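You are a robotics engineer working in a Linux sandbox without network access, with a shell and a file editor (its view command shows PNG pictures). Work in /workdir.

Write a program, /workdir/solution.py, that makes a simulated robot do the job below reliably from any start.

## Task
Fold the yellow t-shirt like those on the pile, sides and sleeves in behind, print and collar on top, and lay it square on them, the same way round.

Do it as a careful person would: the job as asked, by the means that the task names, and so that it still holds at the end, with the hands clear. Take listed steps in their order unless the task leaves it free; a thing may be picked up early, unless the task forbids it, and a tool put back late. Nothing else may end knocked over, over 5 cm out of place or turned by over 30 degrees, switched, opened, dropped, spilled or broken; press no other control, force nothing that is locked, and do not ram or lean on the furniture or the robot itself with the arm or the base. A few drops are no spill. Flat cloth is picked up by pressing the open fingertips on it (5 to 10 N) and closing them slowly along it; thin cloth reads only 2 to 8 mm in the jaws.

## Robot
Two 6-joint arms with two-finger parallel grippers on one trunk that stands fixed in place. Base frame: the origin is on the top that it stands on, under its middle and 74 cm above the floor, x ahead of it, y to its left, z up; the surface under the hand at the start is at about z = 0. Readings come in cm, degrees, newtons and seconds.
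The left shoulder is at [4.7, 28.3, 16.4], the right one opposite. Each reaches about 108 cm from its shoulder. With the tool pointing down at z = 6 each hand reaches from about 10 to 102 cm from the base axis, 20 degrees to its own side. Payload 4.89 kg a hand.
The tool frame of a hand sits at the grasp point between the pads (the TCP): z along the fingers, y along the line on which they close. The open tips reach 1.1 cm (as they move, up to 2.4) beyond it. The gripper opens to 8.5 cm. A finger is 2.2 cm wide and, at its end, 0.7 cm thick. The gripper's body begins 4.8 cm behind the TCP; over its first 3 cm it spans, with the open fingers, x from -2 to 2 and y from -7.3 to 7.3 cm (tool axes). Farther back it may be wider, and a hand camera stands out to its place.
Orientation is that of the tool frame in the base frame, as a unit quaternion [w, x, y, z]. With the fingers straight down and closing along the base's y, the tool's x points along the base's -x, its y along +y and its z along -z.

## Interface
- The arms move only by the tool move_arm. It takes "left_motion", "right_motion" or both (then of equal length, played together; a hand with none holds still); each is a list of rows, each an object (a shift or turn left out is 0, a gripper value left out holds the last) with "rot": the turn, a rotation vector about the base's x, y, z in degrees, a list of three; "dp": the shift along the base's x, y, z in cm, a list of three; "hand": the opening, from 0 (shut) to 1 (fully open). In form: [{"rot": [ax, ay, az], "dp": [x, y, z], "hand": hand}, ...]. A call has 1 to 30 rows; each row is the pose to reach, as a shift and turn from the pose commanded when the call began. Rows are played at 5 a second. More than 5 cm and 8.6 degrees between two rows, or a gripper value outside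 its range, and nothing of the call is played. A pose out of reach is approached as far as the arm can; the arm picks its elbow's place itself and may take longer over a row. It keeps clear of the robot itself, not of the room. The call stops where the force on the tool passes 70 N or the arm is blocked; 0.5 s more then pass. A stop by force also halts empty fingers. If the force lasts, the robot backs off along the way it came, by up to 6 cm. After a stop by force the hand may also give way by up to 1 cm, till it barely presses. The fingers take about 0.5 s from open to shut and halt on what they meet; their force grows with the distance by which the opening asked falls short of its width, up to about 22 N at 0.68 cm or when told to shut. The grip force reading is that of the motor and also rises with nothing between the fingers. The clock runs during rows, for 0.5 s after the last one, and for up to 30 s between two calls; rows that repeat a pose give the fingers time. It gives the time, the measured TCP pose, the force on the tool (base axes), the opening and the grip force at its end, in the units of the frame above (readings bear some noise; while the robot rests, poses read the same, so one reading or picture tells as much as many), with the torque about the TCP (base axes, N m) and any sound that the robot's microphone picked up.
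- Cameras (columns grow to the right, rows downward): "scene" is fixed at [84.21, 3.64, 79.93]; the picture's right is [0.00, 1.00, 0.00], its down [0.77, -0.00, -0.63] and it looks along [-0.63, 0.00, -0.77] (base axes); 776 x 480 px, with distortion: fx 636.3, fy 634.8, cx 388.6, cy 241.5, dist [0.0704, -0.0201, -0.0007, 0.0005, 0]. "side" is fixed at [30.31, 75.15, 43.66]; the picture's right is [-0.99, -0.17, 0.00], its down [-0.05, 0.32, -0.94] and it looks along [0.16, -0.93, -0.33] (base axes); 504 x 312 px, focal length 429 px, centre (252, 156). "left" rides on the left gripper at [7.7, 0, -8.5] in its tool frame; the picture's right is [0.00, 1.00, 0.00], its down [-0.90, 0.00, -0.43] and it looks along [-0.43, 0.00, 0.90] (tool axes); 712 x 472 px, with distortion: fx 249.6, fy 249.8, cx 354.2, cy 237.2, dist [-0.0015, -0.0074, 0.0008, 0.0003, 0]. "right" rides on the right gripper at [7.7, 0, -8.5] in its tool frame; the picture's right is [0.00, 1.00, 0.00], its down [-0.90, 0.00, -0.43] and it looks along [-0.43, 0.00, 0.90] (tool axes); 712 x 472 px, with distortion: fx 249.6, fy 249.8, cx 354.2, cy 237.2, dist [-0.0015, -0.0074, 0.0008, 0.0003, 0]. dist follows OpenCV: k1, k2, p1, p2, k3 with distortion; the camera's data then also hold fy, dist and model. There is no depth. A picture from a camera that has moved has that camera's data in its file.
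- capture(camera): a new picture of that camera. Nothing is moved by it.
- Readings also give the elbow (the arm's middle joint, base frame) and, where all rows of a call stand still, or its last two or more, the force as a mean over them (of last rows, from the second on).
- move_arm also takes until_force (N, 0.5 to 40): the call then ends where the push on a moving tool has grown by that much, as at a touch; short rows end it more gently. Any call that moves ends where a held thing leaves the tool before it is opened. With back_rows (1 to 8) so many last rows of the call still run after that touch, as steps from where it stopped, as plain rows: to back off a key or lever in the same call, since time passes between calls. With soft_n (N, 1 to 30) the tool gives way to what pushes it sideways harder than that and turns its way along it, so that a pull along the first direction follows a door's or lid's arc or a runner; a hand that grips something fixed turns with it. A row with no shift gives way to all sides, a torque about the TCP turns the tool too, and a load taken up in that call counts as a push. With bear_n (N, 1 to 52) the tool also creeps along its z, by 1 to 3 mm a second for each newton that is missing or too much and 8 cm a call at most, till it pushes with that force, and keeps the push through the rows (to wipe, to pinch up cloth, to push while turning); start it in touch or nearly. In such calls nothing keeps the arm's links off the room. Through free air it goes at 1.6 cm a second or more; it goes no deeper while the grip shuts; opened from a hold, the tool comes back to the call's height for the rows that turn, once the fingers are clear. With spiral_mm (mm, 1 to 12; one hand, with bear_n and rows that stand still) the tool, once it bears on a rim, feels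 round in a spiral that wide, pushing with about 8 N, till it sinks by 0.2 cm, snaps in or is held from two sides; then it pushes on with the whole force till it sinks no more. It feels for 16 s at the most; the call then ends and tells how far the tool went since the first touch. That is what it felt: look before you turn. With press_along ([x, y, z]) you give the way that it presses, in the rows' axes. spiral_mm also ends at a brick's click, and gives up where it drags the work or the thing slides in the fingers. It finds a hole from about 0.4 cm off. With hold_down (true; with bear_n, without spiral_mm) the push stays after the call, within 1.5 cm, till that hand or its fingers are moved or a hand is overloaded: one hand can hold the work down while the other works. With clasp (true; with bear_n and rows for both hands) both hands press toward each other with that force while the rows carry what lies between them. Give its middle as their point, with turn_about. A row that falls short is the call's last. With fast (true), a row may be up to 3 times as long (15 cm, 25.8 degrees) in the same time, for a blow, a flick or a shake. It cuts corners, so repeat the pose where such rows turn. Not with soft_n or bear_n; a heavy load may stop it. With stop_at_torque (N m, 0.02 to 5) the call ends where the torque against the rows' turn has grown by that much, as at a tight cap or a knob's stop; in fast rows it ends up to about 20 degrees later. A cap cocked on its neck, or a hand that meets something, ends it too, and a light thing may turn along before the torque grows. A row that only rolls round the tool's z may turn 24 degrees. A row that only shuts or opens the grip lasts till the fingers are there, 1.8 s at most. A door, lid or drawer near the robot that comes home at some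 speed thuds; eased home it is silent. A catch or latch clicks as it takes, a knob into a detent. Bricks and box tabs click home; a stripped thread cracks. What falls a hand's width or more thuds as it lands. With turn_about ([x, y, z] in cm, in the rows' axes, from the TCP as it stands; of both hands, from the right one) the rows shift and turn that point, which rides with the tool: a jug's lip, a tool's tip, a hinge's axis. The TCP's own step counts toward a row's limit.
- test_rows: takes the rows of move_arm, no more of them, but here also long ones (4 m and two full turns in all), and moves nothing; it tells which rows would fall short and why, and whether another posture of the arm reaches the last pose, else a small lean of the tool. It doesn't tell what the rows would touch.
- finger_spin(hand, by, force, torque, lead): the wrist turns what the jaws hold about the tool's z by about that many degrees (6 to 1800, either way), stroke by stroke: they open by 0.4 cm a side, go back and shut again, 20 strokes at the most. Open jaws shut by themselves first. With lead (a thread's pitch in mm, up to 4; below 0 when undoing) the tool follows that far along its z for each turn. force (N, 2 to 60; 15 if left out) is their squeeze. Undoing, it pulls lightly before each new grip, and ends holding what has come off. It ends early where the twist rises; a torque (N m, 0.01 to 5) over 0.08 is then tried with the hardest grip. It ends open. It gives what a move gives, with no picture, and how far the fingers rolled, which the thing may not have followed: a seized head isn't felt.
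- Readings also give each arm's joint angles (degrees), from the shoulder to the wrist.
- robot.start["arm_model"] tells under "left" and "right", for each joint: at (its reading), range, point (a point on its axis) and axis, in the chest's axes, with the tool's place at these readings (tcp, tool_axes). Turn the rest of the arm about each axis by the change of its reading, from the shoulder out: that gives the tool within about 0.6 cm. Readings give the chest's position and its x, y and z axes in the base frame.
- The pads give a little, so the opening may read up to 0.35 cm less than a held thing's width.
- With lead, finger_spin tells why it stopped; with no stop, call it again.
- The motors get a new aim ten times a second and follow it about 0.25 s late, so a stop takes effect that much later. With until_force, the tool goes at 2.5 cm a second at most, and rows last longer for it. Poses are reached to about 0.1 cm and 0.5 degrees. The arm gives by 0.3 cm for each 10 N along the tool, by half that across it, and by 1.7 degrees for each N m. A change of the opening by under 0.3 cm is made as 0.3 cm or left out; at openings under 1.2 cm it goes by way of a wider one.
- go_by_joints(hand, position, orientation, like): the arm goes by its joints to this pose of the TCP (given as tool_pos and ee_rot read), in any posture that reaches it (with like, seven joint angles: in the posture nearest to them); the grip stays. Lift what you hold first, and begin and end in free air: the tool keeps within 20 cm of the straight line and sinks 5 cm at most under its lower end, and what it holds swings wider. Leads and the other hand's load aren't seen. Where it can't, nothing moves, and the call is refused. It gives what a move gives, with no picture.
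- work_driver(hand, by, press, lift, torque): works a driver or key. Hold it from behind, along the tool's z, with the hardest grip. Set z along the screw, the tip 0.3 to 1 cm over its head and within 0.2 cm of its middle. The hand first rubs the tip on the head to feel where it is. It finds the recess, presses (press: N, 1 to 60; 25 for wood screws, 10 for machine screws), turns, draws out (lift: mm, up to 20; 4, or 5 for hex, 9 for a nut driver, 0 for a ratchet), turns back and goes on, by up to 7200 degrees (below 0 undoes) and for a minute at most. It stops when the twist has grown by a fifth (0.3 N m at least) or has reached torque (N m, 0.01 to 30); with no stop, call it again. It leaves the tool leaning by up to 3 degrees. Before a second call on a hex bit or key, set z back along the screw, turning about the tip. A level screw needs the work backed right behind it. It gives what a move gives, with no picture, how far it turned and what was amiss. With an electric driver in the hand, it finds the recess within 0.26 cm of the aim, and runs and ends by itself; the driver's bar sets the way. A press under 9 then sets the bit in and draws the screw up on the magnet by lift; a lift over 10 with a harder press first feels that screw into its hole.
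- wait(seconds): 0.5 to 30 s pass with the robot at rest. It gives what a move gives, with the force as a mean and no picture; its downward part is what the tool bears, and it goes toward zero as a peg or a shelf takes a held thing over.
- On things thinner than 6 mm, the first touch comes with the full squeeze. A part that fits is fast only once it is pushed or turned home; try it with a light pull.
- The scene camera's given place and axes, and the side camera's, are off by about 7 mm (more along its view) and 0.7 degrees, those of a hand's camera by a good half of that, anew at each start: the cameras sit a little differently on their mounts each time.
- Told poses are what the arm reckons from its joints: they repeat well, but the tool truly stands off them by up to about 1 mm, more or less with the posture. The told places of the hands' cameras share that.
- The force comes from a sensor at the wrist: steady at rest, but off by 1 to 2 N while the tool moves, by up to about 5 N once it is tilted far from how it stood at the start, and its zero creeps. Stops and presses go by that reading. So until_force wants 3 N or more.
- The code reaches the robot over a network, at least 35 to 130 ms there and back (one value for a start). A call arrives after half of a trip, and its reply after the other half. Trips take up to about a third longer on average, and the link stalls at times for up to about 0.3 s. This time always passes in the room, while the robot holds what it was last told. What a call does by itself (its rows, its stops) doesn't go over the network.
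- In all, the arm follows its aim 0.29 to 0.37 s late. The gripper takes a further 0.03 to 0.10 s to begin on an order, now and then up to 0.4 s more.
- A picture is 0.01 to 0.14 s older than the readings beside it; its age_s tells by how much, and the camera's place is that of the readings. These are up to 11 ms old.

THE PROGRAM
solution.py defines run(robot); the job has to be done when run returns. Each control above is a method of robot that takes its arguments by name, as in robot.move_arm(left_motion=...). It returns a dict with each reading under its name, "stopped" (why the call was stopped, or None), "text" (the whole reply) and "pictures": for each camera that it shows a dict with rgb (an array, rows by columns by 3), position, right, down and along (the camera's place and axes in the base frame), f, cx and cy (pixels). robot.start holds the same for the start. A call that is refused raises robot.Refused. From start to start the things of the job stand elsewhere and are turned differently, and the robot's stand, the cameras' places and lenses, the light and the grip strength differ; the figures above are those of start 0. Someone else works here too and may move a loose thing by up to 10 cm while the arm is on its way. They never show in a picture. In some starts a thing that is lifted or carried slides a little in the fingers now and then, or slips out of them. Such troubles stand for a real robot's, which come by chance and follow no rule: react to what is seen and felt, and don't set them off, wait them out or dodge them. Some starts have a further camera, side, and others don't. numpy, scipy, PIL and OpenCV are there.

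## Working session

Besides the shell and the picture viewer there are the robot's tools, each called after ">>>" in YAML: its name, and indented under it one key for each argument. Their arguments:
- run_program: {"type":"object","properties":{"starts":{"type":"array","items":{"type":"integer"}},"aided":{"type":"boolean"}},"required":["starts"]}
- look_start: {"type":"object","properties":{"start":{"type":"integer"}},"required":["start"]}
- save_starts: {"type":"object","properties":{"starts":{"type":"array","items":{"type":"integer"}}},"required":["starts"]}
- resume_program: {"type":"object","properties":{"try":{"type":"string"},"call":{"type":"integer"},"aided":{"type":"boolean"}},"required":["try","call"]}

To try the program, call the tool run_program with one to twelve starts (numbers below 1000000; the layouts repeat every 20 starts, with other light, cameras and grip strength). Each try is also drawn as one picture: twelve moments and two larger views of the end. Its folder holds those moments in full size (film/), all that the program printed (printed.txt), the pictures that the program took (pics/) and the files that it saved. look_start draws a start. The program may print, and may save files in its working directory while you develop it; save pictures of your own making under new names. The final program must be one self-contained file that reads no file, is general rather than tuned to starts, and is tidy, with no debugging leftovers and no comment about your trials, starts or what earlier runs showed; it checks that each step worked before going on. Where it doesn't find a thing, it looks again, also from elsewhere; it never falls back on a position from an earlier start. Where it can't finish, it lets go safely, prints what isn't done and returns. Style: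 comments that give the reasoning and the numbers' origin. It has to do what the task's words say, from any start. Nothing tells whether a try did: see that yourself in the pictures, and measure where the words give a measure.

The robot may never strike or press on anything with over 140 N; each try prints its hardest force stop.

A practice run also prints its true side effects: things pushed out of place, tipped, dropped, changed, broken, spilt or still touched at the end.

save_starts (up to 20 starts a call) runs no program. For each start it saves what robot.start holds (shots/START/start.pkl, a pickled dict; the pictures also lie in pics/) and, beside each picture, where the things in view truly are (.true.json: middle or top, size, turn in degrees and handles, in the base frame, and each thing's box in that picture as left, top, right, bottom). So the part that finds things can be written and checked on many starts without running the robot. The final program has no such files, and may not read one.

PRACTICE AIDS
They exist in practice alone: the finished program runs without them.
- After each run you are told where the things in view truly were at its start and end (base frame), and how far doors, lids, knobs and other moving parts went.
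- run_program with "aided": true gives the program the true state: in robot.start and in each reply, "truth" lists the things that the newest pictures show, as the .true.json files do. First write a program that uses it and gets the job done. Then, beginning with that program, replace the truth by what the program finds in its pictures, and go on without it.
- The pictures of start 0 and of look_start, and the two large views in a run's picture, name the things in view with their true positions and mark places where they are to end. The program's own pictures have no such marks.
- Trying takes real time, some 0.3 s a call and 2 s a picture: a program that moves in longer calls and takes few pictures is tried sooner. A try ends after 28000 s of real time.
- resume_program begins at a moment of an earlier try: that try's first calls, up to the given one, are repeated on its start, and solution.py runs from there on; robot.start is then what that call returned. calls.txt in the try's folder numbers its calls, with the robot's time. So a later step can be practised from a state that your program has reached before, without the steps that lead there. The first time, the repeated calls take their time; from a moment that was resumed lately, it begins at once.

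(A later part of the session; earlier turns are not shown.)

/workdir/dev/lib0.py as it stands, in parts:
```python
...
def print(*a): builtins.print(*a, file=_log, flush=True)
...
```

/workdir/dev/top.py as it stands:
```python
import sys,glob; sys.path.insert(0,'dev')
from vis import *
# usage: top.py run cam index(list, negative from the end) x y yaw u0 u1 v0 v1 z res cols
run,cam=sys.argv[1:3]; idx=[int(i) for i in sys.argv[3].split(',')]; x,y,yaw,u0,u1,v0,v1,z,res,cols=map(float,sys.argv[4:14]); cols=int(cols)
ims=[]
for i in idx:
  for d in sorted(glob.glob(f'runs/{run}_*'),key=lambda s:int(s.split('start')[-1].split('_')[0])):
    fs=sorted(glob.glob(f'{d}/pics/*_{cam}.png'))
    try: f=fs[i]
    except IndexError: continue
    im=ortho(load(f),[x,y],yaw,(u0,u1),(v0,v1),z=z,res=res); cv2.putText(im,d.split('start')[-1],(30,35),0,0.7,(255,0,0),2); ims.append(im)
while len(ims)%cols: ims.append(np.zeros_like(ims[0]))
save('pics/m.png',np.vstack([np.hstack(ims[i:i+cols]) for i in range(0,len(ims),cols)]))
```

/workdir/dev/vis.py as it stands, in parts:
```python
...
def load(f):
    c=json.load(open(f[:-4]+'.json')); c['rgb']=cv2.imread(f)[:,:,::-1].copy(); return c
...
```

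View /workdir/pics/m.png

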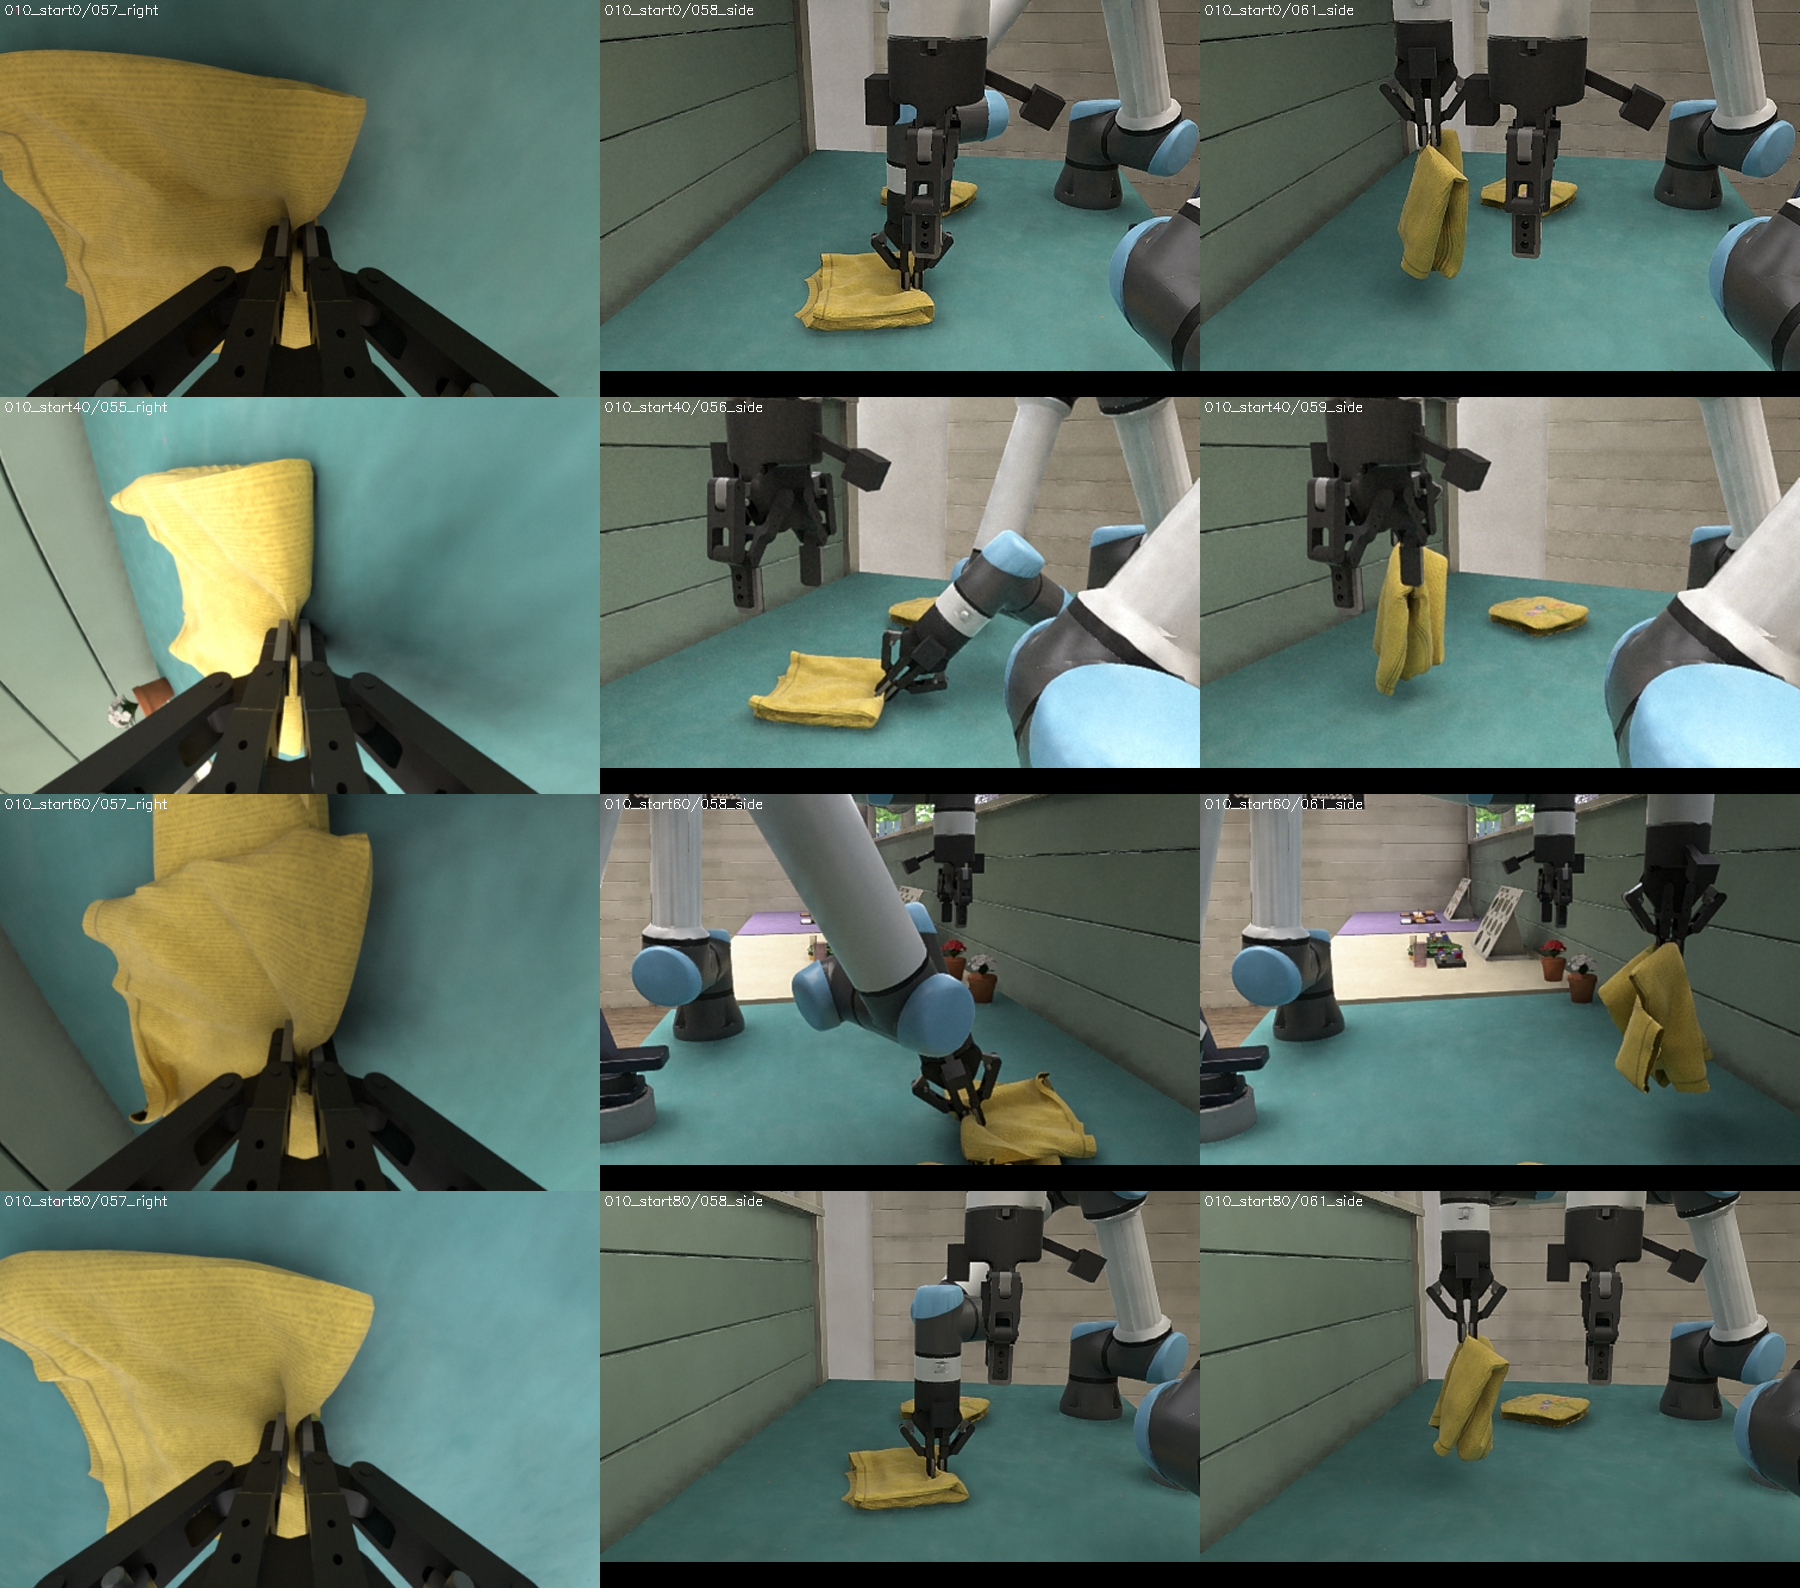

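```bash
cd /workdir; cat > dev/lay.py <<'E'
import json,glob,numpy as np
for s in range(20):
    th={}
    for f in glob.glob(f'shots/{s}/pics/*.true.json'):
        for o in json.load(open(f))['things']: th[(o['name'],round(o['centre'][2]))]=o
    sh=[o for k,o in th.items() if k[0]=='yellow t-shirt'][0]
    c=np.array(sh['own_corners'])[:,:2]; hem=(c[0]+c[1])/2; u=np.array(sh['neck'][:2])-hem; yaw=np.degrees(np.arctan2(u[1],u[0]))
    ps=sorted([o for k,o in th.items() if k[0].startswith('folded')],key=lambda o:o['centre'][2])
    if not ps: print(s,'hem',hem,round(yaw),'no pile seen'); continue
    p=ps[-1]; pc=np.array(p['centre'][:2]); py=p['yaw']+90; d=np.array([np.cos(np.radians(py)),np.sin(np.radians(py))])
    print(s,'hem',hem.round(0),round(yaw),'| pile',pc,py,'n',len(ps),'top',p['foot_top_z'][1],'| near edge from R base %.0f'%np.linalg.norm(pc-10*d-[6,-42]),'centre from L base %.0f'%np.linalg.norm(pc-[6,42]), [ (k[0],o['centre'][:2]) for k,o in th.items() if 'shirt' not in k[0]])
E
python dev/lay.py
```

```text
0 hem [20.  1.] 12 | pile [ 42.8 -33.2] -28.0 n 2 top 4.1 | near edge from R base 31 centre from L base 84 [('silk primula pot', [74.0, 52.8])]
1 hem [17. 14.] 1 | pile [ 46.  -28.3] -6.0 n 2 top 4.1 | near edge from R base 33 centre from L base 81 [('silk primula pot', [74.0, 62.8])]
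2 hem [27. -8.] 9 | pile [ 43.8 -39.1] -17.0 n 2 top 4.1 | near edge from R base 29 centre from L base 89 []
3 hem [13. -7.] 2 | pile [ 33.2 -44.9] 27.0 n 2 top 4.1 | near edge from R base 20 centre from L base 91 [('silk primula pot', [64.0, 47.8])]
4 hem [12.8 23.2] -53 no pile seen
5 hem [24. 12.] -2 | pile [ 28.3 -36.3] 12.0 n 1 top 4.1 | near edge from R base 13 centre from L base 81 []
6 hem [21.15 22.65] -68 no pile seen
7 hem [18. 11.] 1 | pile [ 36.2 -30.7] -4.0 n 2 top 4.1 | near edge from R base 24 centre from L base 79 [('silk primula pot', [74.0, 62.8])]
8 hem [18. -1.] 8 | pile [ 27.9 -30. ] 36.0 n 2 top 4.1 | near edge from R base 15 centre from L base 75 [('silk primula pot', [74.0, 52.8])]
9 hem [12. -8.] 8 | pile [ 34.7 -49.1] 19.0 n 2 top 4.1 | near edge from R base 22 centre from L base 96 [('silk primula pot', [64.0, 42.8])]
10 hem [23. -3.] 20 | pile [ 51.5 -39.5] -20.0 n 2 top 4.1 | near edge from R base 37 centre from L base 93 [('silk primula pot', [74.0, 52.8])]
11 hem [10.  0.] -8 | pile [ 39.1 -39. ] -9.0 n 2 top 4.1 | near edge from R base 24 centre from L base 88 [('silk primula pot', [69.0, 47.8])]
12 hem [21. 15.] -15 | pile [ 27.3 -23.9] -27.0 n 2 top 4.1 | near edge from R base 26 centre from L base 69 [('silk primula pot', [74.0, 57.8])]
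13 hem [12. -1.] -7 | pile [ 34.9 -45. ] 7.0 n 2 top 4.1 | near edge from R base 19 centre from L base 92 []
14 hem [ 10.75 -10.75] 7 no pile seen
15 hem [16. -2.] 1 | pile [ 49.  -37.8] -12.0 n 2 top 4.1 | near edge from R base 34 centre from L base 91 [('silk primula pot', [74.0, 52.8])]
16 hem [15. -6.] -2 | pile [ 35.9 -46.1] 29.0 n 2 top 4.1 | near edge from R base 23 centre from L base 93 [('silk primula pot', [74.0, 47.8])]
17 hem [16.  6.] -12 | pile [ 33.7 -37.9] 24.0 n 2 top 4.1 | near edge from R base 19 centre from L base 85 [('silk primula pot', [74.0, 52.8])]
18 hem [20.  4.] -23 | pile [ 32.9 -52.3] 16.0 n 2 top 4.1 | near edge from R base 22 centre from L base 98 []
19 hem [23. -0.] -9 | pile [ 51.  -43.9] 29.0 n 2 top 4.1 | near edge from R base 37 centre from L base 97 []
```

```bash
cd /workdir; python dev/top.py 010 left 2 19.55 1.3 12.43 -3 43 -16 16 1.0 9.5 6
```

```text
(no output)
```

View /workdir/pics/m.png

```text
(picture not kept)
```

```bash
cd /workdir; head -32 runs/010_start60/log.txt | cut -c1-250
```

```text
{'ins': 2.7, 'gap': 0.8, 'h': 0.9, 'sh': 0.55, 'tilt': 40, 'loop': 1.3, 'sloop': 2.3, 'uh': 2.5, 'du': 0, 'along': 0, 'zend': 0.6, 'hins': 3.0, 'hgap': 0.8, 'hv': 6.5, 'hu': 33.5, 'hh': 0.8, 'htilt': 30, 'edge': 'fold', 'ptilt': 20, 'pins': 4.5, 'kee
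[3.9] to stop=None | l [42.46 28.57 10.  ] F[0.3 0.8 0.8] w3.48 g0.2 | r [18.92 15.58 10.01] F[0.2 0.  0.3] w3.48 g0.1
[5.0] over stop=None | l [42.59 28.61  3.03] F[-0.4  0.3  1.5] w3.48 g0.1 | r [18.99 15.66  3.02] F[-0.1  0.9  0.3] w3.48 g0.1
[6.5] bear stop=None | l [42.48 28.53  2.48] F[-0.1  0.1  6.5] w3.53 g0.9 | r [18.99 15.59  2.53] F[-0.6  0.3  8.1] w3.53 g0.9
[9.2] pinch stop=None | l [43.5  27.47  2.63] F[-0.4  2.6  6. ] w0.41 g6.6 | r [19.28 14.21  2.65] F[-0.1  2.3  6.5] w0.29 g10.9
[12.8] arc stop=None | l [47.39  5.93  2.52] F[-1.3  2.5  5. ] w0.36 g5.9 | r [20.87  6.73  2.5 ] F[-1.5  0.9  5.1] w0.24 g9.9
   TRUTH laid own [ -0.27 -14.48   0.2 ] [0.7  7.12 1.2 ] [30.41 -2.1   1.2 ] [ 30.33 -22.46   0.2 ] neck [38.17  0.6   0.2 ] top 3.6 open 0.83
[14.1] open stop=None | l [47.43  5.97  3.13] F[-0.5  1.5  1.3] w2.47 g0.0 | r [20.89  6.71  3.16] F[-1.4  1.3  2.2] w2.57 g0.0
[16.0] up stop=None | l [48.27  2.07 11.16] F[-1.   1.3 -0.3] w2.52 g0.0 | r [21.74  2.79 11.12] F[-0.8  0.8  0.5] w2.57 g0.1
[18.8] away stop=None | l [37.14 23.55 28.01] F[0.1 0.2 0. ] w8.52 g0.0 | r [ 49.96 -20.65  25.94] F[-0.6  0.4  0. ] w8.47 g0.0
[20.6] away stop=None | l [40.96  6.08 27.95] F[-0.5  0.7 -0.1] w8.52 g0.0 | r [ 49.99 -20.68  25.93] F[-0.7  0.2  0.1] w8.47 g0.0
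   TRUTH done own [ -0.38 -14.97   0.2 ] [0.27 5.16 1.1 ] [29.78 -3.08  1.5 ] [ 30.31 -22.55   0.2 ] neck [37.76 -0.34  0.2 ] top 2.1 open 0.82
135.9698212146759
F [18.81  1.02] 12.09201146533713
[22.9] to stop=None | l [ 24.23 -12.17  10.07] F[ 0.   0.7 -0.4] w3.55 g0.1 | r [ 51.06 -14.26  10.03] F[0.5 0.5 0.2] w3.53 g0.0
[24.1] over stop=None | l [ 24.21 -12.3    3.02] F[0.2 0.1 0.6] w3.55 g0.1 | r [ 50.99 -14.21   3.01] F[ 0.1  0.5 -0.1] w3.53 g0.0
[25.6] bear stop=None | l [ 24.23 -12.25   2.47] F[ 0.4 -0.4  6.6] w3.55 g0.2 | r [ 51.03 -14.18   2.5 ] F[-1.8  0.4  8.2] w3.55 g1.2
[28.3] pinch stop=None | l [ 23.99 -10.86   2.6 ] F[ 0.2 -1.9  7.7] w0.29 g24.9 | r [ 51.52 -12.88   2.64] F[-1.1 -0.4  5.8] w0.24 g5.6
[31.9] arc stop=None | l [22.31 -3.25  2.57] F[ 2.1 -0.5  4. ] w0.24 g24.5 | r [46.15  8.45  2.69] F[-0.1 -2.4  5.1] w0.19 g4.1
   TRUTH laid own [ 0.63 -6.6   0.7 ] [0.85 5.42 1.1 ] [30.29 -2.73  1.1 ] [31.1   0.57  1.5 ] neck [38.37 -0.37  0.2 ] top 2.5 open 0.61
[33.2] open stop=None | l [22.32 -3.31  3.18] F[ 2.5 -1.6  2.1] w2.52 g0.1 | r [46.14  8.44  3.24] F[ 0.  -1.2 -0.4] w2.52 g0.0
[35.1] up stop=None | l [21.45  0.66 11.16] F[ 2.2 -0.5  0.1] w2.52 g0.0 | r [45.2  12.33 11.19] F[-0.7 -1.1 -1.9] w2.52 g0.1
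[37.9] away stop=None | l [36.53 23.23 27.97] F[-0.3  0.5 -0.3] w8.52 g0.1 | r [ 49.11 -21.11  26.04] F[-0.2  0.9 -0.1] w8.52 g0.0
[39.6] away stop=None | l [40.32  5.63 27.98] F[0.  0.7 0. ] w8.52 g0.1 | r [ 49.13 -21.1   26.03] F[-0.1  0.5 -0.1] w8.52 g0.1
   TRUTH done own [  8.05 -15.86   0.9 ] [ 8.09 -4.21  1.1 ] [ 31.2  -20.93   1.1 ] [ 27.52 -36.19   1.3 ] neck [ 39.17 -22.43   0.2 ] top 4.0 open 0.65
266.03737020492554
F [28.5  -7.05] -9.631169792459994
[43.4] to stop=None | l [31.98  6.55 14.09] F[0.4 0.7 0.5] w3.79 g0.1 | r [ 27.33 -21.1   14.  ] F[-0.2  0.6  0. ] w3.77 g0.0
[44.9] over stop=None | l [30.7  -0.86  3.03] F[0.2 0.7 0.7] w3.79 g0.1 | r [ 28.51 -13.62   2.98] F[-0.4  0.5  0.4] w3.77 g0.1
[46.4] bear stop=None | l [30.7  -0.84  2.68] F[-0.2  0.9  6.7] w3.79 g0.1 | r [ 28.54 -13.62   2.6 ] F[-0.4 -2.   7.7] w3.84 g1.4
[49.1] pinch stop=None | l [32.23 -1.12  2.88] F[-1.9 -0.1  6.9] w0.41 g7.9 | r [ 30.1  -13.84   2.82] F[-2.9  1.3  8.2] w0.48 g6.4
   TRUTH pinched own [ 2.67 -4.97  0.4 ] [1.32 5.35 0.5 ] [25.82 -1.55  1.1 ] [ 28.07 -17.2    1.3 ] neck [33.77 -0.    0.2 ] top 3.9 open 0.62
```

```bash
cd /workdir; python dev/top.py 010 left 1 19.55 1.3 12.43 -3 43 -26 16 1.0 7 6
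```

```text
(no output)
```

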